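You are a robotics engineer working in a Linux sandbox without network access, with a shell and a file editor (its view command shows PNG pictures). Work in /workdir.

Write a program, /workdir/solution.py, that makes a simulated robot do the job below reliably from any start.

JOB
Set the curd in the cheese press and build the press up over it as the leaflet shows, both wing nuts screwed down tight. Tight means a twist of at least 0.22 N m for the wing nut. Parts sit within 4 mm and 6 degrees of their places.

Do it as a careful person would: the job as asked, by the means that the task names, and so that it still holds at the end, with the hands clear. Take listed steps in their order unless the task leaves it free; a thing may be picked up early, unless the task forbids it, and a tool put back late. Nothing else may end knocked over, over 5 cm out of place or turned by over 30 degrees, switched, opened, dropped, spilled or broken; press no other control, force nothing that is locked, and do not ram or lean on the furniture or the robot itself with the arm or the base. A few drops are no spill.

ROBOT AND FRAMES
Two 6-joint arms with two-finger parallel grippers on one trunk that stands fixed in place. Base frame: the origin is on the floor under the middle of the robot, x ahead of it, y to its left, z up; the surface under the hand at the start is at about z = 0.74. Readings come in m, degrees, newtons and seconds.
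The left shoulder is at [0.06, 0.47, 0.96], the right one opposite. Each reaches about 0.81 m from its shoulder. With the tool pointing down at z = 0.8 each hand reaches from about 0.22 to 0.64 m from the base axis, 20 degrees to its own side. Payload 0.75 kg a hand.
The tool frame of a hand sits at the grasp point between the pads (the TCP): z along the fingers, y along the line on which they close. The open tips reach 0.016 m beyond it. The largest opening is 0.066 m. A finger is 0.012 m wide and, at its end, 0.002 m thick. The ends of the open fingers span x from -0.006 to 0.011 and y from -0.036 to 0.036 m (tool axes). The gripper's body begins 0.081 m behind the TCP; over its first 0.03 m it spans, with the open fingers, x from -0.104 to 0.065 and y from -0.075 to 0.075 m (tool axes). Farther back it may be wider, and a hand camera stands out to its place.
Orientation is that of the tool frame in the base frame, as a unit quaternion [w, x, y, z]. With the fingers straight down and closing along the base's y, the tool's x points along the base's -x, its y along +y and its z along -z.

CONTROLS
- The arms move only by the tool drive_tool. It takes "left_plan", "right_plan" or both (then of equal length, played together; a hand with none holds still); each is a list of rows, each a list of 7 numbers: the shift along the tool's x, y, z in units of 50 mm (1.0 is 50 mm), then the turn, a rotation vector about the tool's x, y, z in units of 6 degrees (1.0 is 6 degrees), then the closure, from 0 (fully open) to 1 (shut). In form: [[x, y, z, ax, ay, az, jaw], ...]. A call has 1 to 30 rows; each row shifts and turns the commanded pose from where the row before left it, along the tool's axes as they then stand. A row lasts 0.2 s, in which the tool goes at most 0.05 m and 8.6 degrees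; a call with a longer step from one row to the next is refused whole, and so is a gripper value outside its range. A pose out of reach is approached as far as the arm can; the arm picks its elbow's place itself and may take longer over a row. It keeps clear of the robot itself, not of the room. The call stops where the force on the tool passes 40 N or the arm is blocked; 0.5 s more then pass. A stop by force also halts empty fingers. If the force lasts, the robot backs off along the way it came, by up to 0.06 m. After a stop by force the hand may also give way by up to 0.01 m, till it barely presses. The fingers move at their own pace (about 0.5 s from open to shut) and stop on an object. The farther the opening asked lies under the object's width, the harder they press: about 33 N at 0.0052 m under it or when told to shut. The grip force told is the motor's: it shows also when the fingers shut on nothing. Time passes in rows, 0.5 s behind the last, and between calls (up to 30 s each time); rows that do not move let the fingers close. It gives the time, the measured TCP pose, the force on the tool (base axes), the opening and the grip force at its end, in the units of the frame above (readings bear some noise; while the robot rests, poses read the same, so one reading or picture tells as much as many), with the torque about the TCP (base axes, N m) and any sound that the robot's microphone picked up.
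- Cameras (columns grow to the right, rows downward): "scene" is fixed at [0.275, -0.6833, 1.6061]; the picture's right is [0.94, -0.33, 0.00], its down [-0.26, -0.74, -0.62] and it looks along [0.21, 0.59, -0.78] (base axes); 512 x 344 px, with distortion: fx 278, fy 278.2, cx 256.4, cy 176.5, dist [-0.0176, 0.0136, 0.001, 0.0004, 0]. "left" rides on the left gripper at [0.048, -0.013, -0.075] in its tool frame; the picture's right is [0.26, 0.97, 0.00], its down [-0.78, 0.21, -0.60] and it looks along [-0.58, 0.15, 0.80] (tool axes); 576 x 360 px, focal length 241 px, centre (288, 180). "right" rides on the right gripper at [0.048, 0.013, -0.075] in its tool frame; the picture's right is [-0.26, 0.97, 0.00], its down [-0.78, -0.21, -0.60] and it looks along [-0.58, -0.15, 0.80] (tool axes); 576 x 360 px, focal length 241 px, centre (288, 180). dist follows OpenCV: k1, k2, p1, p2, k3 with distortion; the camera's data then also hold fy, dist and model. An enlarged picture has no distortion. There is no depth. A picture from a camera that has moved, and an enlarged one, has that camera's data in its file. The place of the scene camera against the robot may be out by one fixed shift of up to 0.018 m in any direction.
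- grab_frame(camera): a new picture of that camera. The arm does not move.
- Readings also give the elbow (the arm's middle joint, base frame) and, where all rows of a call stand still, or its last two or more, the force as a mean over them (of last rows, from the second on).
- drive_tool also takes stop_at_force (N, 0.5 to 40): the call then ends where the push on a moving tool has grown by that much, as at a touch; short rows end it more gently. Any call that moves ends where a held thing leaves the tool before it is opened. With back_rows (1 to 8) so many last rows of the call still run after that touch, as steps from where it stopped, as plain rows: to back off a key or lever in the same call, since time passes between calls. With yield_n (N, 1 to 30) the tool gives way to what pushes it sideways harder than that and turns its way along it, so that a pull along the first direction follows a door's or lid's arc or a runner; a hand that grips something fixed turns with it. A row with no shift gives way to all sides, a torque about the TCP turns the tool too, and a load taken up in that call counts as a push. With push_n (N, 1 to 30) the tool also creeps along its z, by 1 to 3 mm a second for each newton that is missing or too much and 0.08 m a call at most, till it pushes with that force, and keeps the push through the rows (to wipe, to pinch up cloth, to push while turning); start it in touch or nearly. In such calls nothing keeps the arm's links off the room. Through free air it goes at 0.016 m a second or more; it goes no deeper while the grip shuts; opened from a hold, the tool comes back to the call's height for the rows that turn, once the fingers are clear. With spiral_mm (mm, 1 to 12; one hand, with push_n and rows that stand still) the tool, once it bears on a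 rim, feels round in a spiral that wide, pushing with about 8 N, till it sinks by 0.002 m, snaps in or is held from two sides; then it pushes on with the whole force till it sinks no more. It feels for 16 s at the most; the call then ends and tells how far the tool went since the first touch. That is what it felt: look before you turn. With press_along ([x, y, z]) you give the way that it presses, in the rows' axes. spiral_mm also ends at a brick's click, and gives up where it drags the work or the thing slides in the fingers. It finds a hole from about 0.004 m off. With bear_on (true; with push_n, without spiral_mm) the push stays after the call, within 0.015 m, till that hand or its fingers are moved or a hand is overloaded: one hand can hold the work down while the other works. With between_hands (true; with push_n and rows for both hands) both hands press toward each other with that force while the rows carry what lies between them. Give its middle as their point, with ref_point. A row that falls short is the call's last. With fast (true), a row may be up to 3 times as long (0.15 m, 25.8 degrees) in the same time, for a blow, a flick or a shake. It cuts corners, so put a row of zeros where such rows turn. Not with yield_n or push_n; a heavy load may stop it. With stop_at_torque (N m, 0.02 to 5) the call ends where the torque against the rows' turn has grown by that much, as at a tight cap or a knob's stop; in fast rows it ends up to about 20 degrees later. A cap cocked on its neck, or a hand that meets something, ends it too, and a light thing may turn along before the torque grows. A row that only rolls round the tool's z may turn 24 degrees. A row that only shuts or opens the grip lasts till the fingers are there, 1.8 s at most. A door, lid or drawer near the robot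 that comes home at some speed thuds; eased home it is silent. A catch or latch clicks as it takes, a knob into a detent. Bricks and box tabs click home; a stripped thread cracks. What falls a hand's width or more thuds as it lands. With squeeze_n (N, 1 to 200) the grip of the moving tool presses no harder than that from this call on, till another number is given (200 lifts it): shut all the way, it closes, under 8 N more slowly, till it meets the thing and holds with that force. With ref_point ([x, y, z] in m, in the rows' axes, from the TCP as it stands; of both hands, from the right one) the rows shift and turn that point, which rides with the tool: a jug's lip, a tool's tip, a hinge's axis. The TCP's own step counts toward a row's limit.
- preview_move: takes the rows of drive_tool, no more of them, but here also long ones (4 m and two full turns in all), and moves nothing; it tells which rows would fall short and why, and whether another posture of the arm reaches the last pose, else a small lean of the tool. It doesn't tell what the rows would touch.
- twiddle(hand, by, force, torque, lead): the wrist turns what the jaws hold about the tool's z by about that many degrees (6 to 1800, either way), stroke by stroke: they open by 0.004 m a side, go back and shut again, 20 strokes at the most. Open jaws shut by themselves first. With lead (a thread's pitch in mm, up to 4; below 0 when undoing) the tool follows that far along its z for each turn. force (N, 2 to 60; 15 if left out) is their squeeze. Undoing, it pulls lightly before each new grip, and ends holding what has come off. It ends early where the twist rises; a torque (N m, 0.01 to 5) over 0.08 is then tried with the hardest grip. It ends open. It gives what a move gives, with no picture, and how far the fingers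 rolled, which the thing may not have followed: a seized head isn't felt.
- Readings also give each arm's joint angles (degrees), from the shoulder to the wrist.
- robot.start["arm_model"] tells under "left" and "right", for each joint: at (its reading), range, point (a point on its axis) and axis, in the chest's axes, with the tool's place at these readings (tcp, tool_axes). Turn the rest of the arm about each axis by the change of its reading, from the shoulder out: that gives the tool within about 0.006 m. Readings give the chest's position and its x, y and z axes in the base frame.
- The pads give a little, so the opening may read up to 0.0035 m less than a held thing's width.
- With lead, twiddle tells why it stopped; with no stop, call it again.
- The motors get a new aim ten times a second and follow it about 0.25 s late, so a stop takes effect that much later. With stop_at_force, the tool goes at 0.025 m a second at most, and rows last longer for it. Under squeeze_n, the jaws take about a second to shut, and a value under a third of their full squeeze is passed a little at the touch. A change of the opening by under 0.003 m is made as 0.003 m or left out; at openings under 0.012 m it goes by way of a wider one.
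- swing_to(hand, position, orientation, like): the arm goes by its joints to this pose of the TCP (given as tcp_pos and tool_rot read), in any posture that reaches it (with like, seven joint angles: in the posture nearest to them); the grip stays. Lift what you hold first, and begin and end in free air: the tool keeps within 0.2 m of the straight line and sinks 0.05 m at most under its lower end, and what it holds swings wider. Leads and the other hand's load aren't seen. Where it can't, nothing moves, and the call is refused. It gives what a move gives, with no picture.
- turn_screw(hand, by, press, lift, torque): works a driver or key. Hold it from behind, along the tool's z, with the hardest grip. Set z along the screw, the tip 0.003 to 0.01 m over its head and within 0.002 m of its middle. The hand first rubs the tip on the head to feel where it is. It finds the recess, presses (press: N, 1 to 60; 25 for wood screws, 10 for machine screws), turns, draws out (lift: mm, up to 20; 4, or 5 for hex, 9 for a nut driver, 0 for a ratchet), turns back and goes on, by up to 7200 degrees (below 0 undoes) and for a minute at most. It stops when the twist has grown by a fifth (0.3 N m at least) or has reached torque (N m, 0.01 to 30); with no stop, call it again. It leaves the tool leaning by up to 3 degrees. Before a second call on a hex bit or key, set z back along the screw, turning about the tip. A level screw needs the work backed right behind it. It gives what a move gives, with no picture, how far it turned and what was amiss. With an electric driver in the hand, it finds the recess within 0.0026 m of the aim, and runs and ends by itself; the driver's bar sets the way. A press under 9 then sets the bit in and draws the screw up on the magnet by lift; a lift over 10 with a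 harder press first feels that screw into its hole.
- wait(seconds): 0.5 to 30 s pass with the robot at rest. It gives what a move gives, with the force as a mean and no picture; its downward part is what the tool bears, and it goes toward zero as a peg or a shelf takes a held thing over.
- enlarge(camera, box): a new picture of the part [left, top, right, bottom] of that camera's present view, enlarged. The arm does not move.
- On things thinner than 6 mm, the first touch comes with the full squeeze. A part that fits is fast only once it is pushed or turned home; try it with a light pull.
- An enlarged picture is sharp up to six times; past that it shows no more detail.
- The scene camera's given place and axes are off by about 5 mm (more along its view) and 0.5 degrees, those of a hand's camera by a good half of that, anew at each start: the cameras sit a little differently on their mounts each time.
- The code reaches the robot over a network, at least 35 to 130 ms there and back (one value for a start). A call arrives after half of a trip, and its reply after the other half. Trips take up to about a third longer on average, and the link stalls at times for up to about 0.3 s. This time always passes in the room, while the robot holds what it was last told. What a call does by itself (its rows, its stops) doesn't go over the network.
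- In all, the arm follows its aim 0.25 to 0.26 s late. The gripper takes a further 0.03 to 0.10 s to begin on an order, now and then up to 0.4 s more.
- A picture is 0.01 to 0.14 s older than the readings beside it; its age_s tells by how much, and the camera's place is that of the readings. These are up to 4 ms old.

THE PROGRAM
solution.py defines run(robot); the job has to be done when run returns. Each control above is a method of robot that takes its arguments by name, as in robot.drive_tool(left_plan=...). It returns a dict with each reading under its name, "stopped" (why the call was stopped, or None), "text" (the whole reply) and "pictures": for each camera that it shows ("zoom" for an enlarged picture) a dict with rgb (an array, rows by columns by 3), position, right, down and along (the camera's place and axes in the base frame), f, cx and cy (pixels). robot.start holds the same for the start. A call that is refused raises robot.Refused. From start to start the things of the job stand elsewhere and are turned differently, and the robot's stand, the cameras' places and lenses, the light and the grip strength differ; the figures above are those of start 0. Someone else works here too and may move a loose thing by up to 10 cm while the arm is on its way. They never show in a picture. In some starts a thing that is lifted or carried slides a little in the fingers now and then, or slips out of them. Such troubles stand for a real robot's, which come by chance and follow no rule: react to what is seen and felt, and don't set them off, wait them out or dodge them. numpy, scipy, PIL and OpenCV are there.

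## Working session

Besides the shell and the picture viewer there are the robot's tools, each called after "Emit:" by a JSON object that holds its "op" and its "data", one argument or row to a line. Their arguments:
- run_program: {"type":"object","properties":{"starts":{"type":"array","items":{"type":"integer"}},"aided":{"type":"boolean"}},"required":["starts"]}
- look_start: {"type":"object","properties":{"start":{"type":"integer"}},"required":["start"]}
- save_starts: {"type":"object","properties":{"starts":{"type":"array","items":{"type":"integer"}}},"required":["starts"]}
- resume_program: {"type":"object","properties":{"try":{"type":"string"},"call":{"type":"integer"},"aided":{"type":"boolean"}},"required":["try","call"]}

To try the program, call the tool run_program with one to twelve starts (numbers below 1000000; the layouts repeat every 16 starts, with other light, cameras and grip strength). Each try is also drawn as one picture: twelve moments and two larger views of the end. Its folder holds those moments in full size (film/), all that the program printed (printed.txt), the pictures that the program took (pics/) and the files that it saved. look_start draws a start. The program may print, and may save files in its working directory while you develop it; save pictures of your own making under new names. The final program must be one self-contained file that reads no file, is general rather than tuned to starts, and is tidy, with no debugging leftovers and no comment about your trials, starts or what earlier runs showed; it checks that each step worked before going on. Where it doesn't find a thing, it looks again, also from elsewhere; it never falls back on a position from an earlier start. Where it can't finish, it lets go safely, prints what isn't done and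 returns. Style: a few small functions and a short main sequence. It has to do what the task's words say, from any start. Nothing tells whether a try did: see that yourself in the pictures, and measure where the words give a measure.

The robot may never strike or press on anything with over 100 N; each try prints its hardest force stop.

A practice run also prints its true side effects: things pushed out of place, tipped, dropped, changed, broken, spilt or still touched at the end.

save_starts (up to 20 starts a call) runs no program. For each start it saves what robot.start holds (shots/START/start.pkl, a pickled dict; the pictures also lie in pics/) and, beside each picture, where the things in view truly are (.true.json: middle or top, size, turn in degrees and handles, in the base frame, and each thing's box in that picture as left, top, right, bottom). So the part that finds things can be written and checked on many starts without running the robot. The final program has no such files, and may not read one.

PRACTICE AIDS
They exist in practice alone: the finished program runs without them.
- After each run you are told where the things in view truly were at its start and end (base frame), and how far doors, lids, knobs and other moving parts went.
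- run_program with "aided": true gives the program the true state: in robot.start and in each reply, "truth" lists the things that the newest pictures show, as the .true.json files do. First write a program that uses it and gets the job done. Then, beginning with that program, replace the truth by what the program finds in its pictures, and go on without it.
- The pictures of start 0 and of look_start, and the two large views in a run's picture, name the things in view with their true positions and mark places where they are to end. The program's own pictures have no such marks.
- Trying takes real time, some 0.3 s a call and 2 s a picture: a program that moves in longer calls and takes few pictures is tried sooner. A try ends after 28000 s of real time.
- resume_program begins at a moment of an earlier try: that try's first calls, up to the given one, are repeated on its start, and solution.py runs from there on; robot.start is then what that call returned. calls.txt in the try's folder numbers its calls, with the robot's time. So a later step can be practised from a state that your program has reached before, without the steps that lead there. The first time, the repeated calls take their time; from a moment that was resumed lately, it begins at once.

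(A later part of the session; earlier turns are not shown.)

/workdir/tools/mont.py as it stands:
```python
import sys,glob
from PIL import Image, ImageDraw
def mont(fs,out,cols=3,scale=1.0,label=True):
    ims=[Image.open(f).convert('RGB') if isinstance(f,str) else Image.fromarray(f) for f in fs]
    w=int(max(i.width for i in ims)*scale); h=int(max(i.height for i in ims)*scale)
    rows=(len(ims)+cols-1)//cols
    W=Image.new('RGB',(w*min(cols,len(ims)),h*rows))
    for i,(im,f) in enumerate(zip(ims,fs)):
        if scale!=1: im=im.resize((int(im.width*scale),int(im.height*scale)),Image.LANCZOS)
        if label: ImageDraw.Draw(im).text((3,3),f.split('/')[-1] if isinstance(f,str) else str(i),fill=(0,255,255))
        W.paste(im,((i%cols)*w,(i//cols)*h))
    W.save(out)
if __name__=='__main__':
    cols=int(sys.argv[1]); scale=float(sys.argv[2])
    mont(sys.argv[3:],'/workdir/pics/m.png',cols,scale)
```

```bash
cd /workdir; cat src/h_survey.py src/i_fit.py
```

```text
# ---------------------------------------------------------------- finding the things

COUNTS = {"board": 1, "dish": 1, "hoop": 1, "follower": 1, "bar": 2, "block": 1, "washer": 2, "spring": 2, "nut": 2}
SMALL = ("washer", "spring", "nut")
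LEAST_MATCH = collections.defaultdict(lambda: 0.45, base=0.35, leaflet=0.35, board=0.35, spring=0.29, nut=0.36)
BEYOND_DOUBT = 1.33  # times the least match
TILES = np.array([(x, y, TABLE) for y in np.arange(-0.5, 0.51, 0.2) for x in (0.28, 0.46, 0.63)])
TILE = np.array(list(itertools.product((-0.15, 0, 0.15), (-0.15, 0, 0.15), [0.03])))
PARTS_HEIGHT, TALLEST, ATTEMPTS = 0.08, 0.27, 8


def may_rest(thing, things):
    """Whether the thing is clear of the others, and lies on the table or on one of them."""
    points = apply(thing.pose, outer_points(thing.kind))
    underside = points[points[:, 2] < points[:, 2].min() + 3 * MM]
    underside = np.r_[underside, [underside.mean(0)]] - 5 * MM * Z
    borne = underside[:, 2].min() < TABLE + MM or gaps(underside, 0, things) < MM
    apart = all(length(middle_of(thing) - middle_of(other)) > 12 * MM for other in things)
    return borne and apart and gaps(points, 0, things) > -3.5 * MM


def pick_out(mosaic, kind, things, count, odd=False):
    """What may be things of the kind, beside the known ones, with their matches: the best first."""
    heights, found, guesses = levels(things, mosaic.area) if kind in COUNTS and kind != "board" else [TABLE], [], []
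    for index, family in enumerate(stances(kind, odd)):
        poses = [pose for height in heights for pose in mosaic.candidates(kind, family, height, 150)]
        fitting = ((score, index > 0, Thing(kind, pose)) for score, pose in best(poses, len(poses)) if may_rest(Thing(kind, pose), things))
        guesses += itertools.islice(fitting, 2 if odd and index else count)
    for _, leaning, thing in [guess for group in (False, True) for guess in best([guess for guess in guesses if guess[1] == group], count)]:
        shares, views = zip(*best([(view.shows(points_on(thing)).mean(), view) for view in mosaic.views], 4))
        score, thing.pose = locate(thing, [thing.pose], views, spread_of(mosaic.pitch / MM, 1 + odd, 8 if leaning else 3, 5), 2)
        found.append((score * min(shares[0] / 0.7, 1) * may_rest(thing, things), thing))
    return best(found, count)


def close_finds(bench, thing, kinds):
    """What things of the kinds seem to lie at about a thing's place, from close up, and how many times their least match they have."""
    size = length(np.subtract(*bounds(thing.solids)))
    others = [other for other in without(bench.things, thing) if not (thing.fitted and other.fitted)]
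    views = [view.of(thing) for view in views_of(bench, thing, margin=0.02 + 0.05 * size)]
    mosaic = Mosaic(views, corners_of(thing, 0.04 + 0.2 * size), max(1.2 * MM, size / 150))
    score, pose = locate(thing, [thing.pose], views, spread_of(4, 2, 5, 6))
    fits = [(score, Thing(thing.kind, pose)), *(fit for kind in kinds for fit in pick_out(mosaic, kind, others, 5, odd=True))]
    return [((score - 3 * max(length(middle_of(other) - middle_of(thing)) - size, 0)) / LEAST_MATCH[other.kind], other) for score, other in fits]


def examine(bench, thing):
    """Measures a known thing from close up, though it may have been shifted or lie otherwise. Tells whether it is there."""
    clearness, seen = best(close_finds(bench, thing, [thing.kind]))[0]
    if clearness > 1 and thing is bench.base:
        bench.move_press(seen.pose if abs(step_between(thing.pose, seen.pose)[5]) < 90 else seen.pose @ turn(Z, 180))
    elif clearness > 1:
        thing.pose = seen.pose
    return clearness > 1


def scene_view(bench, points):
    picture, camera = bench.robot.grab_frame(camera="scene")["pictures"]["scene"], np.eye(4)
    camera[:3] = np.transpose([picture[name] for name in ("right", "down", "along", "position")])
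    view = enlarged(bench.robot, "scene", camera, picture["f"], np.array(picture["rgb"].shape[1::-1]), points)
    view.screens = [STAND, *bench.arms[0].body(), *bench.arms[1].body()]
    return view


def overviews(bench):
    """Views of the whole table: by turns the scene camera's, and a hand's from high above."""
    points = np.array(list(itertools.product((0.25, 0.5, 0.8), (-0.55, 0, 0.25), (TABLE, TABLE + TALLEST))))
    for arm in 3 * bench.arms:
        yield scene_view(bench, points)
        go(bench, arm, vantages(arm, points, [], (0.45, 0.7), (40, 85), 3))
        yield look(bench, arm, points)


def spot_leaflet(views, middle, reach, pitch):
    """The score and the pose, within reach of the middle, with which the four sides of the leaflet's face best suit the views."""
    face, steps, fits = SHAPES["leaflet"][0].corners[[0, 3, 5, 2]], np.arange(-reach, reach, pitch), []
    points, spots = np.linspace(face, np.roll(face, 1, 0), 18, axis=1), middle + list(itertools.product(steps[abs(steps) < 0.25], steps, [0]))
    masks = [view.shows(view.eye + 0.9 * view.ray(view.pixels()), 4).astype(np.float32) for view in views]
    for stance in (turn(Z, yaw) for yaw in range(-120, -59, 2)):
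        total = count = 0
        for view, mask in zip(views, masks):
            pixels, blur = view.project(spots[:, None, None] + apply(stance, points)), 0.6 * pitch * view.focal / length(view.eye - middle)
            seen, normals = sample(mask, pixels), unit(pixels[:, :, -1:] - pixels[:, :, :1])[..., ::-1] * [1, -1]
            total, count = total + view.agreement(pixels, normals, blur) * seen, count + seen
        scores = np.sqrt(np.maximum((total / np.maximum(count, 1)).mean(-1), 0)).mean(-1) ** 2
        fits.append((scores.max(), shift(*spots[scores.argmax()]) @ stance))
    return best(fits)[0]


def find_tall_things(bench):
    """Finds the press's base and the leaflet roughly. The more views there have been, the less clear the best of them need be."""
    bases, leaflets = [], []
    for count, view in enumerate(overviews(bench)):
        leaflets.append(spot_leaflet([view], np.array([0.7, 0, TABLE]), 0.6, 0.008))
        leaflet_match, pose = best(leaflets)[0]
        leaflet = Thing("leaflet", shift(-0.025) @ pose)
        bases += pick_out(Mosaic([view], TABLE_TOP, 5 * MM), "base", [leaflet], 12)
        base_match, base = best([(score * may_rest(base, [leaflet]), base) for score, base in bases])[0]
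        if min(base_match, leaflet_match) > 0.36 - 0.01 * count:
            bench.things, bench.base, base.pose, base.fitted = [base, leaflet], base, on_table(base.pose), True
            return
    raise Trouble("the press's base or the leaflet is not to be found")


def measure_leaflet(bench):
    """Measures the leaflet from close up. Till then it is taken to stand somewhat nearer than it seemed."""
    leaflet = bench.all("leaflet")[0]
    views = [view.of(leaflet) for _ in range(2) for view in views_of(bench, leaflet, margin=0.06)]
    score, pose = spot_leaflet(views, place_of(leaflet.pose) + 0.025 * X, 0.08, 0.004)
    if score < LEAST_MATCH["leaflet"]:
        raise Trouble("the leaflet is not where it seemed")
    leaflet.pose = pose


def missing(bench):
    return [kind for kind, count in COUNTS.items() if len(bench.all(kind)) < count]


def tile_view(bench, spot):
    arm = nearest_arm(bench, spot)
    go(bench, arm, vantages(arm, spot + TILE, bench.around(arm), (0.3, 0.45), (50, 90), 3))
    return look(bench, arm, spot + TILE)


def leads(bench, mosaic, kind):
    """What may be a missing thing: by its shape, or for a small one by any sign that something lies there."""
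    fits = [thing for score, thing in pick_out(mosaic, kind, bench.things, 14)[:5] if score > 0.75 * LEAST_MATCH[kind]]
    yield from fits[:2]
    if kind in SMALL:
        for _, spot in itertools.islice(busy_spots(mosaic.views, bench.things), 6):
            yield Thing("nut", shift(*spot - 8 * MM * Z))
    yield from fits[2:]


def adopt(bench, views, finds, least):
    """Takes the finds that are clear enough for missing things, the clearest first."""
    for clearness, thing in best(finds, len(finds)):
        if clearness > least and thing.kind in missing(bench) and may_rest(thing, bench.things):
            thing.pose = on_table(thing.pose) if thing.kind == "board" else thing.pose
            bench.things.append(thing)
            for view in views:
                view.screens.append(thing)


def survey(bench, *rounds):
    """Looks at rounds of spots until all parts are found, and follows up each lead from close up.
    Doubtful finds count only in the last rounds."""
    views, finds, tried = [], [], []
    bench.keep_above(PARTS_HEIGHT)
    for index, spots in enumerate(rounds):
        if not missing(bench) or not len(spots):
            continue
        views += [tile_view(bench, spot) for spot in spots]
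        mosaic = Mosaic(views, TABLE_TOP, 2 * MM)
        for kind in (kind for kind in COUNTS if kind in missing(bench)):
            kinds = SMALL if kind in SMALL else [kind]
            for thing in itertools.takewhile(lambda _: kind in missing(bench), leads(bench, mosaic, kind)):
                new = not any(kind in others and length(middle_of(thing) - spot) < 0.015 for others, spot in tried)
                if new and gaps(middle_of(thing)[None], 0, bench.things) > 0:
                    tried.append((kinds, middle_of(thing)))
                    finds += close_finds(bench, thing, kinds)
                    adopt(bench, views, finds, BEYOND_DOUBT)
        adopt(bench, views, finds, min(1 + 0.12 * (len(rounds) - 1 - index), BEYOND_DOUBT))
    if missing(bench):
        raise Trouble(f"a {missing(bench)[0]} is not to be found")
    bench.keep_above(0)


def measure_arm(bench, arm):
    """Calibrates an arm and its camera on its own fingers and on the press's base."""
    base, count = bench.base, 0
    for opening in (0.04, 0.05, 0.066):
        arm.grip(opening)
        view = arm.view(apply(arm.pose, np.array(list(itertools.product((-15, 15), (-50, 50), (-10, 30)))) * MM))
        score, pose, knowledge = sight_fingers(view, arm.pose, arm.opening)
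        if score > 0.35:
            note_sighting(arm, view, pose, knowledge, False)
    for tool in vantages(arm, points_on(base), bench.around(arm), (0.27, 0.45), (35, 85), 16):
        if count < 10:
            go(bench, arm, [tool, arm.pose])
            view = look(bench, arm, corners_of(base, 0.04 if count < 2 else 0.01)).of(base)
            score, pose, knowledge = sight_base(view, base.pose, 7 if count < 3 else 3)
            if score > 0.48:
                note_sighting(arm, view, pose, knowledge, True)
                base.pose, count = calibrate([other for other in bench.arms if other.sightings], base.pose), count + 1
    if count < 5:
        raise Trouble(f"the {arm.side} camera does not find the base")


# ---------------------------------------------------------------- building the press

# A part's place on the base (mm): along the rods' line, the height of its foot, how much higher that may be,
# and the height at which it meets its guide. The rods thicken at the ledge, where parts may catch.
Step = collections.namedtuple("Step", "kind x foot slack entry guide")
STEPS = [Step("dish", 0, 26, 3, 35, "base"), Step("hoop", 0, 30, 2.5, 35, "dish"), Step("follower", 0, 78, 4, 105, "hoop"),
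         Step("block", 0, 92, 4, 110, "follower"), Step("bar", 0, 137, 8, ROD_TOP, "base"),
         *(Step("spring", x, 155, 8, ROD_TOP, "base") for x in (ROD_X, -ROD_X)), Step("bar", 0, 195, 6, ROD_TOP, "base"),
         *(Step("washer", x, 213, 6, ROD_TOP, "base") for x in (ROD_X, -ROD_X)),
         *(Step("nut", x, 223, 4, ROD_TOP, "base") for x in (ROD_X, -ROD_X))]
HOVER, PECK, LEDGE = 20, 7, 206
LEEWAY = np.array([1.5 * MM, 1.5 * MM, 0, 0, 0, 0.8])


def at_height(bench, step, height):
    """The part's pose on its way to its place, with its foot at the height (mm). It uses its play to keep to the middle."""
    guide = bench.all(step.guide)[0].pose
    spot = apply(guide, step.x * MM * X) + np.clip(place_of(bench.base.pose - guide), -0.6 * MM, 0.6 * MM)
    return shift(*spot[:2], TABLE + height * MM) @ turn(Z, heading(bench.base.pose))


def safely_in(step):
    """The height (mm) from which a part finds its place by itself."""
    return max(step.foot, LEDGE - PECK if step.foot < LEDGE < step.entry else step.entry - 10)


def foot_height(thing):
    """How high (mm) the highest point of an upright part's foot is."""
    low, high = bounds(thing.solids)
    middle = (low + high) / 2
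    return (apply(thing.pose, middle)[2] - middle[2] + length(thing.pose[2, :2] * high[:2]) - TABLE) / MM


def peepholes(bench, arm, points):
    """Two choices of tool poses, near the present one, from which the camera looks down on the points past the load."""
    (thing, held), across = arm.load, (0, -0.02, 0.02, -0.04, 0.04, -0.07, 0.07)
    poses = np.array([shift(*by) @ arm.pose for by in itertools.product(across, across, (0, 0.02, 0.045))])
    angles, sights = angles_for(arm.shoulder, poses), unit((poses @ camera_mount(arm.side))[:, :3, 3] - points.mean(0))
    costs = 0.2 * strain(angles) + np.where(room(arm, angles, bench.things) > 0.01, 0, np.inf)
    costs += 6 * length(poses[:, :3, 3] - place_of(arm.pose)) - sights[:, 2]
    for index, pose in enumerate(poses):
        camera = pose @ camera_mount(arm.side)
        eye, local = place_of(camera), apply(inverse(camera), points)
        seen = (abs(FOCAL * local[:, :2]) < 0.45 * FRAME * local[:, 2:]).all(1)
        seen &= ~hidden(thing.solids, pose @ held, points, eye, 3 * MM) & ~hidden(fingers(arm.opening), pose, points, eye, 3 * MM)
        costs[index] -= 3 * seen.mean()
    apart = 2 * np.exp(-(length(sights - sights[costs.argmin()]) / 0.45) ** 2)
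    return [poses[np.argsort(choice)[:min(np.isfinite(costs).sum(), 3)]] for choice in (costs + apart, costs)]


def find_mouth(bench, arm, step):
    """Brings the load over its guide and looks at that. Gives the part's pose where it is to meet the guide."""
    thing, guide, views = arm.load[0], bench.all(step.guide)[0], []
    mouth = carry(bench, arm, at_height(bench, step, step.entry), (step.entry - safely_in(step)) * MM, HOVER * MM)
    points = apply(guide.pose, outer_points(guide.kind))
    points = points[gaps(points[:, None], 0, [Thing(thing.kind, mouth)]) < 0.022]
    points = points[gaps(points[:, None], 0, without(without(bench.things, guide), thing)) > 0]
    for tools in peepholes(bench, arm, points):
        go(bench, arm, tools)
        views.append(look(bench, arm, np.r_[points + 8 * MM, points - 8 * MM]).of(thing))
        views[-1].screens.append(copy.copy(thing))
    score, pose = locate(guide, [guide.pose], views, spread_of(2, 1.5, 0.01, 0.01 if step.x else 0.3))
    if score < 0.25:
        raise Trouble(f"the {guide.kind} is not where it was")
    mouth = pose @ inverse(guide.pose) @ mouth
    go(bench, arm, [shift(0, 0, HOVER * MM) @ mouth @ inverse(arm.load[1])])
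    if look_at_load(bench, arm, 1) < 0.25:
        raise Trouble(f"the {thing.kind} is not to be seen in the hand")
    return mouth


def holding_at(arm, pose):
    """The tool's pose that has the load at the pose; at the end of the arm's reach, with the load leaning a little."""
    axis = unit(np.cross(place_of(pose) - arm.shoulder, Z))
    tools = np.array([nudged(pose, np.r_[0, 0, 0, lean * axis]) @ inverse(arm.load[1]) for lean in range(12)])
    return tools[np.minimum(angles_for(arm.shoulder, tools)[:, 2], 15).argmax()]


def seat(bench, arm, step, mouth):
    """Works the load down its guide as far as the hand has room. Where it binds, it is pushed harder.
    Where it catches, it is lifted and tried a little off the middle of the play that it has shown."""
    def tool_at(level):
        return holding_at(arm, nudged(shift(0, 0, (level - step.entry) * MM) @ mouth, wanted + lead))

    def middle():
        return (np.min(offs[-8:], 0) + np.max(offs[-8:], 0)) / 2 if offs else 0

    thing, lead, height, offs, inside = arm.load[0], np.zeros(6), step.entry, [], False
    others, bias = without(bench.things, thing), (place_of(mouth)[2] - TABLE) / MM - step.entry
    for peck in range(30):
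        wanted, push = middle() + CHANCE.normal(0, (0.7 if offs else min(0.1 * peck, 0.8 if step.kind == "bar" else 1.3)) * LEEWAY), PECK
        if inside:
            arm.glide([tool_at(height + 4)], 0.003, learn=0)
        else:
            arm.settle(tool_at(step.entry + 4))
        while push <= 4 * PECK:
            before = min(height, step.entry)
            tool = tool_at(max(before - PECK * (step.entry > LEDGE > before + 5), step.foot + 4) - push)
            if before < safely_in(step) + 3 and np.isinf(tool_costs(arm, tool[None], present_grip(arm).opening, EXACTLY, 0, others)):
                return
            if not arm.glide([tool], 0.003, learn=0):
                raise Trouble(f"the {thing.kind} is stuck")
            look_at_load(bench, arm, 0.5)
            height, off = foot_height(thing) - bias, step_between(mouth, thing.pose) * (LEEWAY > 0)
            if height < step.foot + step.slack + 0.1 * peck:
                return
            inside = height < step.entry - (7.5 if step.kind == "spring" else 3.5)
            lead = np.clip(lead - 0.4 * (off - wanted), -LEEWAY, LEEWAY)
            if height > before - 2.5:
                push += PECK if inside and not -4 < height - LEDGE < 2.5 else np.inf
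            if inside:
                offs.append(off)
                wanted = middle()
    raise Trouble(f"the {thing.kind} did not go in")


def sight_on_press(bench, thing, guesses):
    """Measures the press anew, and a part on it."""
    views, before = views_of(bench, thing, bench.base), bench.base.pose
    score, pose = locate(bench.base, [before], views[::2], spread_of(3, 1, 0.01, 1.5))
    if score < 0.25:
        raise Trouble("the base is not where it was")
    score, seen = locate(thing, pose @ inverse(before) @ guesses, views[1::2], spread_of(1.5, 2, 2, 6))
    bench.move_press(pose)
    if score < 0.3:
        raise lost(thing, "is not to be seen on the press")
    thing.pose = on_table(pose) @ inverse(pose) @ seen


def check_seat(bench, thing, step):
    """Makes sure that a part that has been let go sits in its place."""
    heights = np.r_[np.arange(step.foot, foot_height(thing) + 5, 8), foot_height(thing)]
    over = at_height(bench, step, 0) @ turn(Z, heading(thing.pose) - heading(bench.base.pose))
    thing.pose = shift(0, 0, step.foot * MM) @ over
    sight_on_press(bench, thing, np.array([shift(0, 0, height * MM) @ over for height in heights]))
    off = place_of(thing.pose - at_height(bench, step, step.foot))
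    if foot_height(thing) > step.foot + step.slack + 0.5 or length(off[:2]) > 4 * MM:
        raise Trouble(f"the {thing.kind} does not sit in its place")
    thing.pose = shift(*off[:2], step.foot * MM) @ at_height(bench, step, 0) @ turn(Z, heading(thing.pose) - heading(bench.base.pose))
    thing.fitted = True


def plan_step(bench, step):
    """The part to take for a step, the arm and the grip for it, and where to put it first; None if into its place."""
    goal, across = at_height(bench, step, safely_in(step)), at_height(bench, step._replace(x=-step.x), safely_in(step))
    loose = [thing for thing in bench.all(step.kind) if not thing.fitted]
    for thing in sorted(loose, key=lambda thing: length(place_of(thing.pose - goal)) - 0.9 * length(place_of(thing.pose - across))):
        move = next_move(bench.arms, thing, goal, (step.entry - safely_in(step) + HOVER) * MM, bench.things, bench.tries[step])
        if move:
            bench.tries[step] += 1
            return thing, *move
    for thing in loose:
        thing.lost = True
    raise Trouble(f"no hand can take a {step.kind} to its place")


def fit_part(bench, step):
    """Takes a part to its place on the press, by way of the table if the grip has to change."""
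    for _ in range(5):
        thing, arm, grip, stopover = plan_step(bench, step)
        take(bench, arm, thing, grip)
        if stopover is None:
            mouth = find_mouth(bench, arm, step)
            try:
                seat(bench, arm, step, mouth)
            except Trouble:
                if arm.load:
                    raise
            thing.lost = False
            let_go(arm, grip.opening, max(step.entry + HOVER - foot_height(thing), HOVER) * MM)
            return check_seat(bench, thing, step)
        set_down(bench, arm, stopover)
        if not examine(bench, thing):
            raise lost(thing)
    raise Trouble(f"the {step.kind} does not come to lie so that it can be taken to its place")
```

```bash
cd /workdir; cat src/j_nuts.py src/k_pull.py src/z_main.py tools/dbg.py tools/sum.sh tools/lg.sh tools/dev.py
```

```text
# ---------------------------------------------------------------- screwing the nuts down

# The half-open fingers push the wings round like a pin spanner. The twist read includes up to 0.2 N m of friction.
SPANNER, CLEAR_OF_WINGS, WING_LEAD, STROKE_END = 0.024, 0.056, 31, 120
TWIST_STOP, TWIST_READ, PITCH, WASHER_TOP = 0.4, 0.6, 1.25, 216


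def bearing(arm, point):
    x, y, _ = point - arm.shoulder
    return math.degrees(math.atan2(y, x))


def spanner_pose(arm, foot, lean, spin):
    """The tool's pose with its fingertips on either side of a nut's hub."""
    return (shift(*foot + 16 * MM * Z) @ turn(Z, bearing(arm, foot)) @ turn(Y, 180 - lean) @ turn(Z, spin)
            @ shift(-2.7 * MM, 0, -7 * MM))


def spanner_arm(arms, foot):
    """The arm that reaches a nut with the least lean, and that lean; None if none does."""
    for lean, arm in itertools.product((0, 4, 8, 12, 15), arms):
        if angles_for(arm.shoulder, spanner_pose(arm, foot, lean, 0))[2] > 28:
            return arm, lean
    return None


def look_at_nut(bench, arm, nut):
    """The nut's pose as the hand over it sees it."""
    view = look(bench, arm, corners_of(nut, 0.01)).of(bench.base)
    score, pose = locate(nut, [nut.pose @ turn(Z, angle) for angle in (0, -15, 15)], [view], spread_of(1.2, 1.5, 0.3, 8))
    if score < 0.3:
        raise Trouble("a nut is not to be seen on its rod")
    return shift(*place_of(pose)) @ turn(Z, heading(pose))


def twist_home(arm):
    """Leans on the wings a little harder each time. Tells whether the nut stood the whole twist."""
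    for lead in (1.5, 2, 2.5, 3, 3, 3, 3):
        arm.drive([arm.angles + [0, 0, 0, 0, 0, lead]], 0.02, learn=0)
        if arm.torque[2] > TWIST_READ:
            return True
    return False


def stroke(bench, arm, nut, lean):
    """Turns a nut by up to half a turn. Tells whether it has come tight."""
    seen = look_at_nut(bench, arm, nut)
    foot = place_of(seen)
    start = (bearing(arm, foot) - heading(seen) - 70 + 160) % 180 - 160
    poses = np.array([spanner_pose(arm, foot, lean, spin) for spin in np.linspace(start, STROKE_END, 16)])
    arm.drive(angles_for(arm.shoulder, poses[:1]), 0.03)
    arm.settle(poses[0], 1.2 * MM)
    arm.grip(SPANNER)
    tight = not arm.glide(poses[1:], learn=0, stop_at_torque=TWIST_STOP) and twist_home(arm)
    turned = max(arm.angles[5] - start - 70 + WING_LEAD, 0)
    nut.pose = shift(0, 0, -turned / 360 * PITCH * MM) @ nut.pose @ turn(Z, heading(seen) - heading(nut.pose) - turned)
    arm.drive([arm.angles - [0, 0, 0, 0, 0, 12]], 0.02, learn=0)
    arm.grip(CLEAR_OF_WINGS)
    return tight


def sight_nut(bench, nut):
    """Measures a nut on its rod. Gives its height (mm) over the place where its washer belongs."""
    sight_on_press(bench, nut, np.array([nut.pose @ turn(Z, angle) for angle in range(0, 180, 20)]))
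    return foot_height(nut) - WASHER_TOP


def turn_nut(bench, nut, strokes):
    """Gives a nut so many strokes at the most. Tells whether it has come tight."""
    reach = spanner_arm(bench.arms, place_of(nut.pose))
    if not reach:
        raise Trouble("a nut is out of reach")
    arm, lean = reach
    arm.grip(CLEAR_OF_WINGS)
    go(bench, arm, [shift(0, 0, 0.03) @ spanner_pose(arm, place_of(nut.pose), lean, spin) for spin in (90, 0, -90)])
    tight = any(stroke(bench, arm, nut, lean) for _ in range(strokes))
    raise_hand(arm, LIFT)
    return tight


def run_down(bench, nut):
    """Runs a nut down to its washer."""
    for _ in range(3):
        gap = sight_nut(bench, nut)
        if gap < 1.5:
            return
        turn_nut(bench, nut, round(2 * gap / PITCH))
    raise Trouble("a nut does not go down its rod")


def tighten(bench, nuts):
    """Works the nuts by turns, so that the bars stay level, until each has stood the twist with the other tight."""
    results = []
    for nut in 6 * nuts:
        gap = sight_nut(bench, nut)
        results.append(turn_nut(bench, nut, 3) and abs(gap) < 3.5)
        if sum(results[-3:]) == 3:
            return
    raise Trouble("the nuts do not come tight")


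# ---------------------------------------------------------------- bringing the press within reach

# Pulled by one rod, the base follows like a trailer whose axle lies TRAIL behind that rod.
TRAIL, EASY_REACH, MOST_REACH = 0.267, 0.545, 0.59


def farther_rod(base):
    """How far the remoter rod stands from the shoulder that is nearest to it."""
    rods = apply(base, np.outer((ROD_X, -ROD_X), MM * X))
    return max(min(length((rod - shoulder)[:2]) for shoulder in SHOULDERS.values()) for rod in rods)


def trailed(base, end, way):
    """The base's poses while the rod at one end (1 or -1) is pulled along the way."""
    poses = [base]
    for _ in range(12):
        rod, axle = apply(poses[-1], np.outer((ROD_X * MM, ROD_X * MM - TRAIL), end * X))
        along = unit(rod + way / 12 - axle)
        poses.append(shift(*rod + way / 12 - ROD_X * MM * along) @ turn(Z, math.degrees(math.atan2(*end * along[1::-1]))))
    return poses


def rod_grip(bench, end, poses):
    """The arm and the tool's pose with which the rod is most easily pulled as the base goes through the poses; or None."""
    rods, choices = [apply(pose, np.array([end * ROD_X, 0, 62]) * MM) for pose in poses], []
    for arm in bench.arms:
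        tools = np.array([turn(Z, bearing(arm, rods[0]) + swing) @ turn(Y, 180 - lean) @ shift(-3.7 * MM, 0, -5 * MM)
                          for swing in range(-45, 46, 15) for lean in (45, 55, 65)])
        costs = np.zeros(len(tools))
        for rod, pose in zip(rods, poses):
            motion = pose @ inverse(poses[0])
            things = [Thing(thing.kind, motion @ thing.pose) if thing.fitted else thing for thing in bench.things]
            costs += tool_costs(arm, shift(*rod) @ tools, 0.036, APPROACH, 0, things)
        choices += [(-cost, arm, shift(*rods[0]) @ tool) for cost, tool in zip(costs, tools) if np.isfinite(cost)]
    return best(choices)[0][1:] if choices else None


def plan_pull(bench):
    """The best clear pull that leaves both rods within easy reach: the rod's end, its way, the arm and its pose."""
    def awkward(base):
        return abs(base[1, 3]) + 10 * max(farther_rod(base) - EASY_REACH + 0.02, 0)

    loose, pulls = [thing for thing in bench.things if not thing.fitted], []
    plate = outer_points("base")[outer_points("base")[:, 2] < 0.03]
    for end, compass, far in itertools.product((1, -1), range(0, 360, 10), np.arange(0.03, 0.3, 0.015)):
        way = apply(turn(Z, compass), far * X)
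        poses = trailed(bench.base.pose, end, way)
        gain = awkward(bench.base.pose) - awkward(poses[-1]) - 0.3 * far
        if farther_rod(poses[-1]) < EASY_REACH and gain > 0.04:
            pulls.append((gain, end, way, poses))
    for _, end, way, poses in best(pulls, len(pulls)):
        gap = gaps(np.array([apply(pose, plate) for pose in poses]), 0, loose)
        grip = gap.min() > min(gap[0] - 2 * MM, 0.015) and rod_grip(bench, end, poses[::3])
        if grip:
            return end, way, *grip
    return None


def pull_press(bench, end, way, arm, tool):
    """Pulls a rod along the way, making up for what the arm gives, and measures where the press has got to."""
    arm.grip(0.036)
    go(bench, arm, [tool @ shift(0, 0, -BACK)])
    arm.settle(tool @ shift(0, 0, -0.02), 2 * MM)
    arm.glide([tool], 0.006, learn=0)
    arm.grip(0, squeeze_n=200)
    if any(arm.opening > 3 * MM and arm.glide([shift(*way) @ tool], 0.006, learn=0) for _ in range(8)):
        arm.glide([shift(*2 * way - place_of(arm.pose - tool)) @ tool], 0.006, learn=0)
    arm.glide([arm.pose], learn=0)
    bench.move_press(trailed(bench.base.pose, end, place_of(arm.pose - tool) * [1, 1, 0])[-1])
    arm.grip(0.05)
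    arm.glide([arm.pose @ shift(0, 0, -BACK)])
    if not examine(bench, bench.base):
        raise Trouble("the base is not where it was")


def bring_within_reach(bench):
    """If a rod is too far off for screwing, pulls the press nearer as soon as there is room for that."""
    if farther_rod(bench.base.pose) > MOST_REACH:
        for pull in itertools.islice(iter(lambda: plan_pull(bench), None), 4):
            pull_press(bench, *pull)


# ---------------------------------------------------------------- the job

def put_aside(bench, arm):
    """Frees a hand: what it holds goes onto the table, and it withdraws."""
    if arm.load:
        thing = arm.load[0]
        raise_hand(arm, lift_for(thing, bench.things))
        for pose in resting_places(thing.kind, without(bench.things, thing)):
            if len(tools_for(bench, arm, thing, pose, NEARLY, LIFT, present_grip(arm))):
                set_down(bench, arm, pose)
                thing.lost = not examine(bench, thing)
                return
        raise Trouble(f"there is no room to put the {thing.kind} down")
    if length(place_of(arm.rest - arm.pose)) > 0.03:
        raise_hand(arm, max(min(TABLE + TALLEST + 0.05 - place_of(arm.pose)[2], 0.1), 0))


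def withdraw(bench):
    for arm in bench.arms:
        put_aside(bench, arm)
    for arm in bench.arms:
        park(bench, arm)


def recover(bench):
    """Frees the hands, measures the press again and looks for the parts that have gone astray, nearby first."""
    for arm in bench.arms:
        put_aside(bench, arm)
    places = [place_of(thing.pose) for thing in bench.things if thing.lost and not thing.fitted]
    spots = [np.r_[place[:2], TABLE] for place in places]
    bench.things = [thing for thing in bench.things if thing.fitted or not thing.lost]
    bench.keep_above(PARTS_HEIGHT)
    if not examine(bench, bench.base):
        raise Trouble("the base is not where it was")
    nearby = [tile for tile in TILES if any(length(tile - spot) < 0.2 for spot in spots)]
    survey(bench, 2 * spots + places, nearby, TILES, TILES)


def persist(bench, action, *arguments, remedy=recover):
    """Does something, and after each mishap tries the remedy and begins again."""
    for attempt in range(ATTEMPTS):
        try:
            if attempt:
                remedy(bench)
            return action(bench, *arguments)
        except Trouble:
            if attempt == ATTEMPTS - 1:
                raise


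def get_bearings(bench):
    """Finds the tall things and measures the arms against the press's base."""
    bench.keep_above(TALLEST)
    withdraw(bench)
    find_tall_things(bench)
    bench.keep_above(PARTS_HEIGHT)
    for arm in bench.arms:
        arm.sightings = []
    for arm in bench.arms:
        measure_arm(bench, arm)
    measure_leaflet(bench)


def take_stock(bench):
    persist(bench, get_bearings, remedy=withdraw)
    persist(bench, survey, TILES, TILES)


def run(robot):
    bench, doing = Bench(robot), "finding the parts"
    try:
        take_stock(bench)
        for step in STEPS:
            doing = f"fitting a {step.kind}"
            persist(bench, fit_part, step)
            persist(bench, bring_within_reach)
        doing = "screwing the nuts down"
        for nut in bench.all("nut"):
            persist(bench, run_down, nut)
        persist(bench, tighten, bench.all("nut"))
    except (Trouble, robot.Refused) as trouble:
        print(f"Not done from {doing} on: {trouble}.")
    for arm in bench.arms:
        try:
            put_aside(bench, arm)
            park(bench, arm)
        except (Trouble, robot.Refused) as trouble:
            print(f"The {arm.side} hand could not withdraw: {trouble}.")
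# development only: logs by wrapping
import pickle,time,os,traceback
np.set_printoptions(precision=2,suppress=True,linewidth=200)
N=[0]; U=np.array([1e3,1e3,1e3,1,1,1]); CALLS=[0]; LAST={}; G=globals()
_print=print
def print(*a):
    with open('log.txt','a') as f: _print(*a,file=f)
def overlay(view,items,name):
    im=np.clip(view.colours,0,255).astype(np.uint8).copy()
    for k,(solids,pose) in enumerate(items):
        for u in view.outline(solids,pose,5)[1]:
            x,y=int(round(u[0])),int(round(u[1]))
            if 0<=y<im.shape[0] and 0<=x<im.shape[1]: im[y:y+2,x:x+2]=[(0,255,0),(255,0,255),(0,255,255)][k%3]
    N[0]+=1; cv2.imwrite('o%04d_%s.jpg'%(N[0],name),im[:,:,::-1],[1,88]); return N[0]
def wrap(f):
    inner=G[f.__name__[1:]]; G[f.__name__[1:]]=lambda *a,**k:f(inner,*a,**k)
QUIET=[0]
@wrap
def _locate(f,thing,guesses,views,spread,*a):
    r=f(thing,guesses,views,spread,*a)
    if not QUIET[0]:
        for v in views[-2:]: n=overlay(v.of(thing),[(thing.solids,r[1])],thing.kind)
        print('  o%d'%n,thing.kind,'match %.2f'%r[0],'step',step_between(guesses[0],r[1])*U,'call',CALLS[0])
    return r
@wrap
def _pick_out(f,mosaic,kind,things,count,**k):
    QUIET[0]+=1; r=f(mosaic,kind,things,count,**k); QUIET[0]-=1
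    print('  o0 picked',kind,['%.2f(%.0f,%.0f,%.0f)'%(s,*(place_of(t.pose)-TABLE*Z)*1e3) for s,t in r[:5]]); return r
@wrap
def _examine(f,bench,thing):
    p=thing.pose; r=f(bench,thing); print('  examined',thing.kind,r,where(thing),'moved',(place_of(thing.pose-p)*1e3).round(),'call',CALLS[0]); return r
@wrap
def _close_finds(f,bench,thing,kinds):
    r=f(bench,thing,kinds); print('  close',thing.kind,(middle_of(thing)*1e3-[0,0,740]).round(),'->',['%s %.2f %s'%(t.kind,s,where(t)) for s,t in best(r,1)],'call',CALLS[0]); return r
def where(t): return '%s tilt %.0f yaw %.0f'%(((place_of(t.pose)-TABLE*Z)*1e3).round(),tilt(t.pose),heading(t.pose))
@wrap
def _plan_step(f,bench,step):
    t,arm,g,stop=r=f(bench,step); print('PLAN',step.kind,where(t),arm.side,'lean',round(180-tilt(g.pose)),(place_of(g.pose)*1e3).round(),'final' if stop is None else 'via %s'%place_of(stop),'call',CALLS[0]); return r
@wrap
def _look_at_load(f,bench,arm,slip,swings=(0,)):
    s=f(bench,arm,slip,swings)
    if slip==.5: t=arm.load[0]; print('  sink %.1f'%foot_height(t),(step_between(LAST['mouth'],t.pose)*U)[[0,1,3,4,5]],'F',arm.force,'m %.2f'%s,'o%d'%N[0],'call',CALLS[0])
    return s
@wrap
def _find_mouth(f,bench,arm,step):
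    m=LAST['mouth']=f(bench,arm,step); print('  mouth',place_of(m-at_height(bench,step,step.entry))*1e3,'q',arm.angles.round()); checkpoint(bench,'mouth',step=STEPS.index(step),mouth=m); return m
@wrap
def _check_seat(f,bench,thing,step):
    try: f(bench,thing,step)
    finally: report(bench.robot)
@wrap
def _sight_on_press(f,bench,thing,guesses):
    f(bench,thing,guesses); print('  sighted',thing.kind,'foot %.1f'%foot_height(thing),(apply(inverse(bench.base.pose),place_of(thing.pose))*1e3).round(1),'tilt %.1f'%tilt(thing.pose),'o%d'%N[0])
@wrap
def _persist(f,bench,action,*a,**k):
    if action is G['fit_part']: checkpoint(bench,'step',step=STEPS.index(a[0]))
    if action is G['run_down']: checkpoint(bench,'step',step=12)
    if action is G['tighten']: checkpoint(bench,'step',step=13)
    return f(bench,action,*a,**k)
@wrap
def _pull_press(f,bench,end,way,arm,tool):
    print('PULL',where(bench.base),end,way,arm.side,'expect',(lambda p:(place_of(p),heading(p)))(trailed(bench.base.pose,end,way)[-1]),'call',CALLS[0]); f(bench,end,way,arm,tool); report(bench.robot)
@wrap
def _stroke(f,bench,arm,nut,lean):
    h=heading(nut.pose); z=foot_height(nut); r=f(bench,arm,nut,lean)
    T=[t for t in LAST.get('zoom') or [] if t['name'] in('wing nut','brass washer') and length(np.array(t['centre'][:2])-nut.pose[:2,3])<.02]
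    print('  stroke',arm.side,lean,'from z %.1f yaw %.0f'%(z,h),'seen',LAST['seen'],r,'end torque',LAST.get('tq'),'true before',[(round(t['foot_top_z'][0]*1e3-740),t['yaw'],t['tilt']) for t in T],'call',CALLS[0],'t %.0f'%(time.time()-T0)); return r
@wrap
def _look_at_nut(f,bench,arm,nut):
    p=f(bench,arm,nut); LAST['seen']=(step_between(nut.pose,p)*U)[[0,1,2,5]].round(1); return p
@wrap
def _twist_home(f,arm):
    q=arm.angles[5]; r=f(arm); print('  twist',r,arm.torque,'went %.1f'%(arm.angles[5]-q)); return r
@wrap
def _measure_arm(f,bench,arm):
    f(bench,arm); print('calibrated',arm.side,len(arm.sightings),where(bench.base),arm.flaws[:6],'call',CALLS[0])
@wrap
def _find_tall_things(f,bench):
    f(bench); print('tall',[(t.kind,where(t)) for t in bench.things],'call',CALLS[0])
@wrap
def _survey(f,bench,*r):
    try: f(bench,*r)
    finally: compare(bench)
def compare(bench):
    T=bench.robot.truth
    if not T: return print('SURVEY',[(t.kind,where(t)) for t in bench.things if not t.fitted])
    b=[u for u in T if 'base' in u['name']]; d=(np.array(b[0]['centre'])-place_of(bench.base.pose))*[1,1,0] if b else 0; out=[]
    for t in bench.things:
        c=apply(t.pose,np.mean(bounds(t.solids),0))+d; e=[length((c-u['centre'])[:2])*1e3 for u in T if u['name'].split()[-1]==t.kind]
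        if not t.fitted: out.append('%s %s'%(t.kind,'%.0f'%min(e) if e else '?'))
    print('SURVEY errors',', '.join(out),'call',CALLS[0],'t %.0f'%(time.time()-T0))
T0=time.time()
_init=Trouble.__init__
def _new(s,*a): _init(s,*a); print('TROUBLE',*a,'call',CALLS[0],'in',[f.name for f in traceback.extract_stack()[:-1] if f.name[0] not in '_<'][-4:])
Trouble.__init__=_new
CAP=6500
class Cap(Exception): pass
class Spy:
    def __init__(s,r): s.r=r; s.start=r.start; s.Refused=r.Refused; s.truth=r.start.get('truth')
    def __getattr__(s,n):
        def f(*a,**k):
            if time.time()-T0>CAP: print('CAP reached'); raise Cap()
            CALLS[0]+=1; o=getattr(s.r,n)(*a,**k); LAST['reply']=o
            if n=='enlarge': LAST['zoom']=o.get('truth')
            if 'stop_at_torque' in k: LAST['tq']=o[('left' if 'left_plan' in k else 'right')+'_torque'][2]
            if o.get('truth') and n=='grab_frame': s.truth=o['truth']
            if o.get('stopped'):
                side='left' if 'left_plan' in k else 'right'; print('  STOPPED call',CALLS[0],o['stopped'][:70],'of',len(k.get(side+'_plan',())),o[side+'_tcp_pos'],o[side+'_joint angles'])
            for w in('thud','click','crack','sound','heard'):
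                if w in o['text'] : print('  SOUND call',CALLS[0],[l for l in o['text'].splitlines() if w in l][:1]); break
            return o
        return f
def report(robot,base_name='press base'):
    if not robot.truth: return
    robot.grab_frame(camera='scene'); T=robot.truth; b=[t for t in T if t['name']==base_name]
    if not b: return
    b=b[0]; B=shift(*b['centre'][:2],TABLE)@turn(Z,b['yaw'])
    on=sorted([t for t in T if t is not b and (abs(apply(inverse(B),t['centre'])[:2])<[.13,.085]).all()],key=lambda t:t['foot_top_z'][0])
    print('  TRUTH',b['centre'][:2],b['yaw'],*['%s%s/%s'%(t['name'].split()[-1],(apply(inverse(B),[*t['centre'][:2],t['foot_top_z'][0]])*1e3).round().astype(int).tolist(),t['tilt']) for t in on[-3:]],'t %.0f'%(time.time()-T0))
def checkpoint(bench,tag,**extra):
    arms=[{k:v for k,v in a.__dict__.items() if k not in('robot','reply','load')}|dict(load=a.load and (bench.things.index(a.load[0]),a.load[1])) for a in bench.arms]
    pickle.dump(dict(call=CALLS[0],arms=arms,things=[{k:v for k,v in t.__dict__.items() if k!='solids'} for t in bench.things],extra=extra),open('ck%04d_%s%s.pkl'%(CALLS[0],tag,extra.get('step','')),'wb'))
def restore(bench,c):
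    CALLS[0]=c['call']
    for d in c['things']: t=Thing(d['kind'],d['pose']); t.__dict__.update(d); bench.things.append(t)
    bench.base=bench.all('base')[0]
    for a,d in zip(bench.arms,c['arms']): a.__dict__.update(d); a.load=d['load'] and (bench.things[d['load'][0]],d['load'][1])
    return c['extra']
LOOKS=[]
def state(bench):
    return dict(arms=[dict(readings=a.readings,flaws=a.flaws,opening=a.opening,force=a.force,load=a.load and (bench.things.index(a.load[0]),a.load[1])) for a in bench.arms],things=[{k:v for k,v in t.__dict__.items() if k!='solids'} for t in bench.things])
@wrap
def _look(f,bench,arm,points):
    v=f(bench,arm,points); names=[f.name for f in traceback.extract_stack()[:-1] if f.name[0] not in '_<'][-5:]
    with open('looks.pkl','ab') as o: pickle.dump(dict(call=CALLS[0],side=arm.side,by=names,truth=LAST.get('zoom'),**state(bench)),o)
    return v
@wrap
def _measure_leaflet(f,bench):
    try: f(bench)
    finally: print('leaflet',where(bench.all('leaflet')[0]),[(t['centre'],t['yaw']) for t in LAST.get('zoom') or [] if t['name']=='leaflet'],'call',CALLS[0])
@wrap
def _spot_leaflet(f,*a):
    r=f(*a); print('  o0 leaflet %.2f'%r[0],place_of(r[1]),round(heading(r[1]))); return r
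@wrap
def _take_stock(f,bench):
    if not CHECKPOINT: return f(bench)
    import base64; k=restore(bench,pickle.loads(base64.b64decode(CHECKPOINT)))['step']; LAST['skip']=STEPS[:k]
@wrap
def _fit_part(f,bench,step):
    if step not in LAST.get('skip',()): f(bench,step)
@wrap
def _run(f,robot):
    robot=Spy(robot)
    try: f(robot)
    except Cap: G['CAP']+=100
    except Exception: print(traceback.format_exc()); raise
    report(robot); print('END',CALLS,'t %.0f'%(time.time()-T0))
#!/bin/bash
# one-line story of each try of a run
for r in /workdir/runs/$1_start*; do echo "== $(basename $r)"; grep -E "^PLAN|^PULL|TROUBLE|  sink|^END|CAP|STOPPED|Not done|SOUND|Error" $r/log.txt | awk '/^PLAN/{if(p)print p, "sinks", n; p=$0; n=0; next} /sink/{n++; next} {if(p)print p, "sinks", n; p=""; print}' | sed -e 's/  */ /g' -e 's/PLAN \([a-z]*\) .* \(l\|r\)\(eft\|ight\) lean \([-0-9]*\).* \(final\|via\).* sinks/\1 \2\4 \5/' -e 's/ final//' -e 's/TROUBLE \(.*\) call \([0-9]*\).*/!\1 @\2/' -e 's/STOPPED call \([0-9]*\).*hand): \(.\{18\}\).*/STOP@\1 \2/' -e 's/PULL.*/PULL/' -e 's/SOUND call \([0-9]*\).*/SOUND@\1/' | tr '\n' ';' | cut -c1-2200; echo; done
#!/bin/bash
# lg.sh RUN [FROM] [HIDE]: log from the first line that matches, without overlays
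f=/workdir/runs/$1/log.txt
awk "/${2:-.}/{f=1} f" $f | grep -v -E "${3:-^  o[0-9]+ }" | sed -e 's/drive_tool stopped//' -e 's/  */ /g' | cut -c1-230
import sys,pickle,json,glob,time
sys.path.insert(0,'/workdir/tools')
from mont import mont
import os
def load(*names):
    g=sys._getframe(1).f_globals
    for f in sorted(glob.glob('/workdir/src/*.py')):
        if not names or os.path.basename(f)[0] in names: exec(compile(open(f).read(),f,'exec'),g)
    g['np'].set_printoptions(precision=4,suppress=True,linewidth=200)
import numpy as np, cv2
def campose(pic):
    T=np.eye(4); M=np.array([pic['right'],pic['down'],pic['along']]).T; U,_,V=np.linalg.svd(M); T[:3,:3]=U@V; T[:3,3]=pic['position']; return T
def draw(view,items,scale=1,crop=None):
    im=np.clip(view.colours,0,255).astype(np.uint8).copy()
    if scale!=1: im=cv2.resize(im,None,fx=scale,fy=scale,interpolation=cv2.INTER_CUBIC)
    for k,(solids,pose) in enumerate(items):
        _,px,_=view.outline(solids,pose,4/scale)
        for u in (px+0.5)*scale-0.5:
            x,y=int(round(u[0])),int(round(u[1]))
            if 0<=y<im.shape[0] and 0<=x<im.shape[1]: im[y:y+2,x:x+2]=[(0,255,0),(0,255,255),(255,0,255),(255,255,0)][k%4]
    return im
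import functools
@functools.cache
def picmap(run):
    calls=[int(l.split()[0]) for l in open(f'/workdir/runs/{run}/calls.txt') if 'enlarge' in l]
    files=sorted(glob.glob(f'/workdir/runs/{run}/pics/*_zoom.png'),key=lambda f:int(os.path.basename(f).split('_')[0])); return dict(zip(calls[::-1],files[::-1]))
def picture(run,call):
    f=picmap(run)[call]; p=json.load(open(f[:-3]+'json')); p['rgb']=cv2.imread(f)[:,:,::-1]; return p
def bench_of(G,path):
    c=pickle.load(open(path,'rb'))
    class R: start=pickle.load(open('/workdir/shots/0/start.pkl','rb'))
    b=G['Bench'](R)
    for d in c['things']: t=G['Thing'](d['kind'],d['pose']); t.__dict__.update(d); b.things.append(t)
    b.base=b.all('base')[0]
    for a,d in zip(b.arms,c['arms']): a.__dict__.update(d); a.load=d['load'] and (b.things[d['load'][0]],d['load'][1])
    return b,c
U=np.array([1e3,1e3,1e3,1,1,1])
def view_at(G,bench,run,call,side=None,opening=None):
    """Rebuilds the calibrated view of a call; moves the arm there."""
    st=pickle.load(open('/workdir/shots/%d/start.pkl'%(int(run.split('start')[1])%16),'rb')); p=picture(run,call); opts=[]
    for arm in bench.arms:
        if side and arm.side!=side: continue
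        T=np.eye(4); T[:3,3]=st[arm.side+'_tcp_pos']; T[:3,:3]=G['Rotation'].from_quat(np.roll(st[arm.side+'_tool_rot'],-1)).as_matrix()
        tool=campose(p)@np.linalg.inv(np.linalg.inv(T)@campose(st['pictures'][arm.side])); q=G['angles_for'](G['SHOULDERS'][arm.side],tool)
        opts.append((min(G['strain'](q),50)+abs(q[0])/100,arm,q))
    _,arm,q=min(opts,key=lambda o:o[0]); arm.readings=q
    if opening is not None: arm.opening=opening
    if arm.load: arm.load[0].pose=arm.pose@arm.load[1]
    v=G['View'](p,arm.camera(q,arm.flaws)); v.screens=[G['Thing']('hand',arm.pose,G['fingers'](arm.opening)+G['knuckles'](arm.opening)),G['STAND'],*bench.things]
    return v,arm
def save(ims,cols=2,name='m'):
    ims=list(ims); ims+=[0*ims[0]]*(-len(ims)%cols); cv2.imwrite('/workdir/pics/%s.png'%name,np.vstack([np.hstack(ims[i:i+cols]) for i in range(0,len(ims),cols)])[:,:,::-1])
def looks(run):
    out=[]
    with open(f'/workdir/runs/{run}/looks.pkl','rb') as f:
        try:
            while 1: out.append(pickle.load(f))
        except EOFError: return out
@functools.cache
def _start(): return pickle.load(open('/workdir/shots/0/start.pkl','rb'))
def bench_at(G,L):
    class R: start=_start()
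    b=G['Bench'](R)
    for d in L['things']: t=G['Thing'](d['kind'],d['pose']); t.__dict__.update(d); b.things.append(t)
    b.base=(b.all('base') or [None])[0]
    for a,d in zip(b.arms,L['arms']): a.__dict__.update(d); a.load=d['load'] and (b.things[d['load'][0]],d['load'][1])
    return b
def view_of(G,run,L,b=None):
    """The view of a logged look; with b, its screens are b's things."""
    own=bench_at(G,L); arm=[a for a in own.arms if a.side==L['side']][0]
    v=G['View'](picture(run,L['call']),arm.camera(arm.readings,arm.flaws))
    v.screens=[G['Thing']('hand',arm.pose,G['fingers'](arm.opening)+G['knuckles'](arm.opening)),G['STAND'],*(b or own).things,*own.other(arm).body()]
    return v
```

```bash
cd /workdir; grep -n -E "PLAN washer|SOUND|o019[6-9]|o020[0-4]" runs/035_start44/log.txt | cut -c1-200; ls runs/035_start44 | grep -E "o019[5-9]|o020[0-4]"; sed -n '725,750p' runs/035_start44/calls.txt | cut -c1-200; python3 tools/mont.py 3 0.9 runs/035_start44/o019[6-9]* runs/035_start44/o020[0-1]*
```

```text
340:PLAN washer [ 486. -311.   16.] tilt 4 yaw 0 right lean 50 [-7.  0. 12.] final call 730
344:  SOUND call 743 ['heard: thud, thud']
354:PLAN washer [ 486. -366.   16.] tilt 1 yaw -0 right lean 50 [-7.  0. 12.] final call 765
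399:PLAN washer [ 558. -174.   -0.] tilt 0 yaw -0 right lean 10 [ 1.  0. 16.] via [ 0.3  -0.02  0.74] call 822
407:PLAN washer [302. -18.   0.] tilt 2 yaw 0 left lean 0 [ 4.  0. 14.] final call 843
o0195_base.jpg
o0196_bar.jpg
o0197_bar.jpg
o0198_washer.jpg
o0199_washer.jpg
o0200_washer.jpg
o0201_base.jpg
o0202_base.jpg
o0203_washer.jpg
o0204_washer.jpg
725 1418.6 s enlarge
726 1418.8 s enlarge
727 1425.5 s drive_tool
728 1425.6 s enlarge
729 1425.7 s enlarge
730 1426.8 s grab_frame
731 1428.2 s drive_tool
732 1430.3 s drive_tool
733 1435.9 s drive_tool
734 1436.0 s enlarge
735 1437.9 s drive_tool
736 1438.0 s enlarge
737 1439.2 s drive_tool
738 1440.4 s drive_tool
739 1441.6 s drive_tool
740 1443.2 s drive_tool
741 1449.2 s drive_tool
742 1449.3 s enlarge
743 1451.2 s drive_tool
744 1451.3 s enlarge
745 1453.7 s drive_tool
746 1453.8 s enlarge
747 1455.8 s drive_tool
748 1455.9 s enlarge
749 1457.3 s drive_tool
750 1458.1 s drive_tool
```

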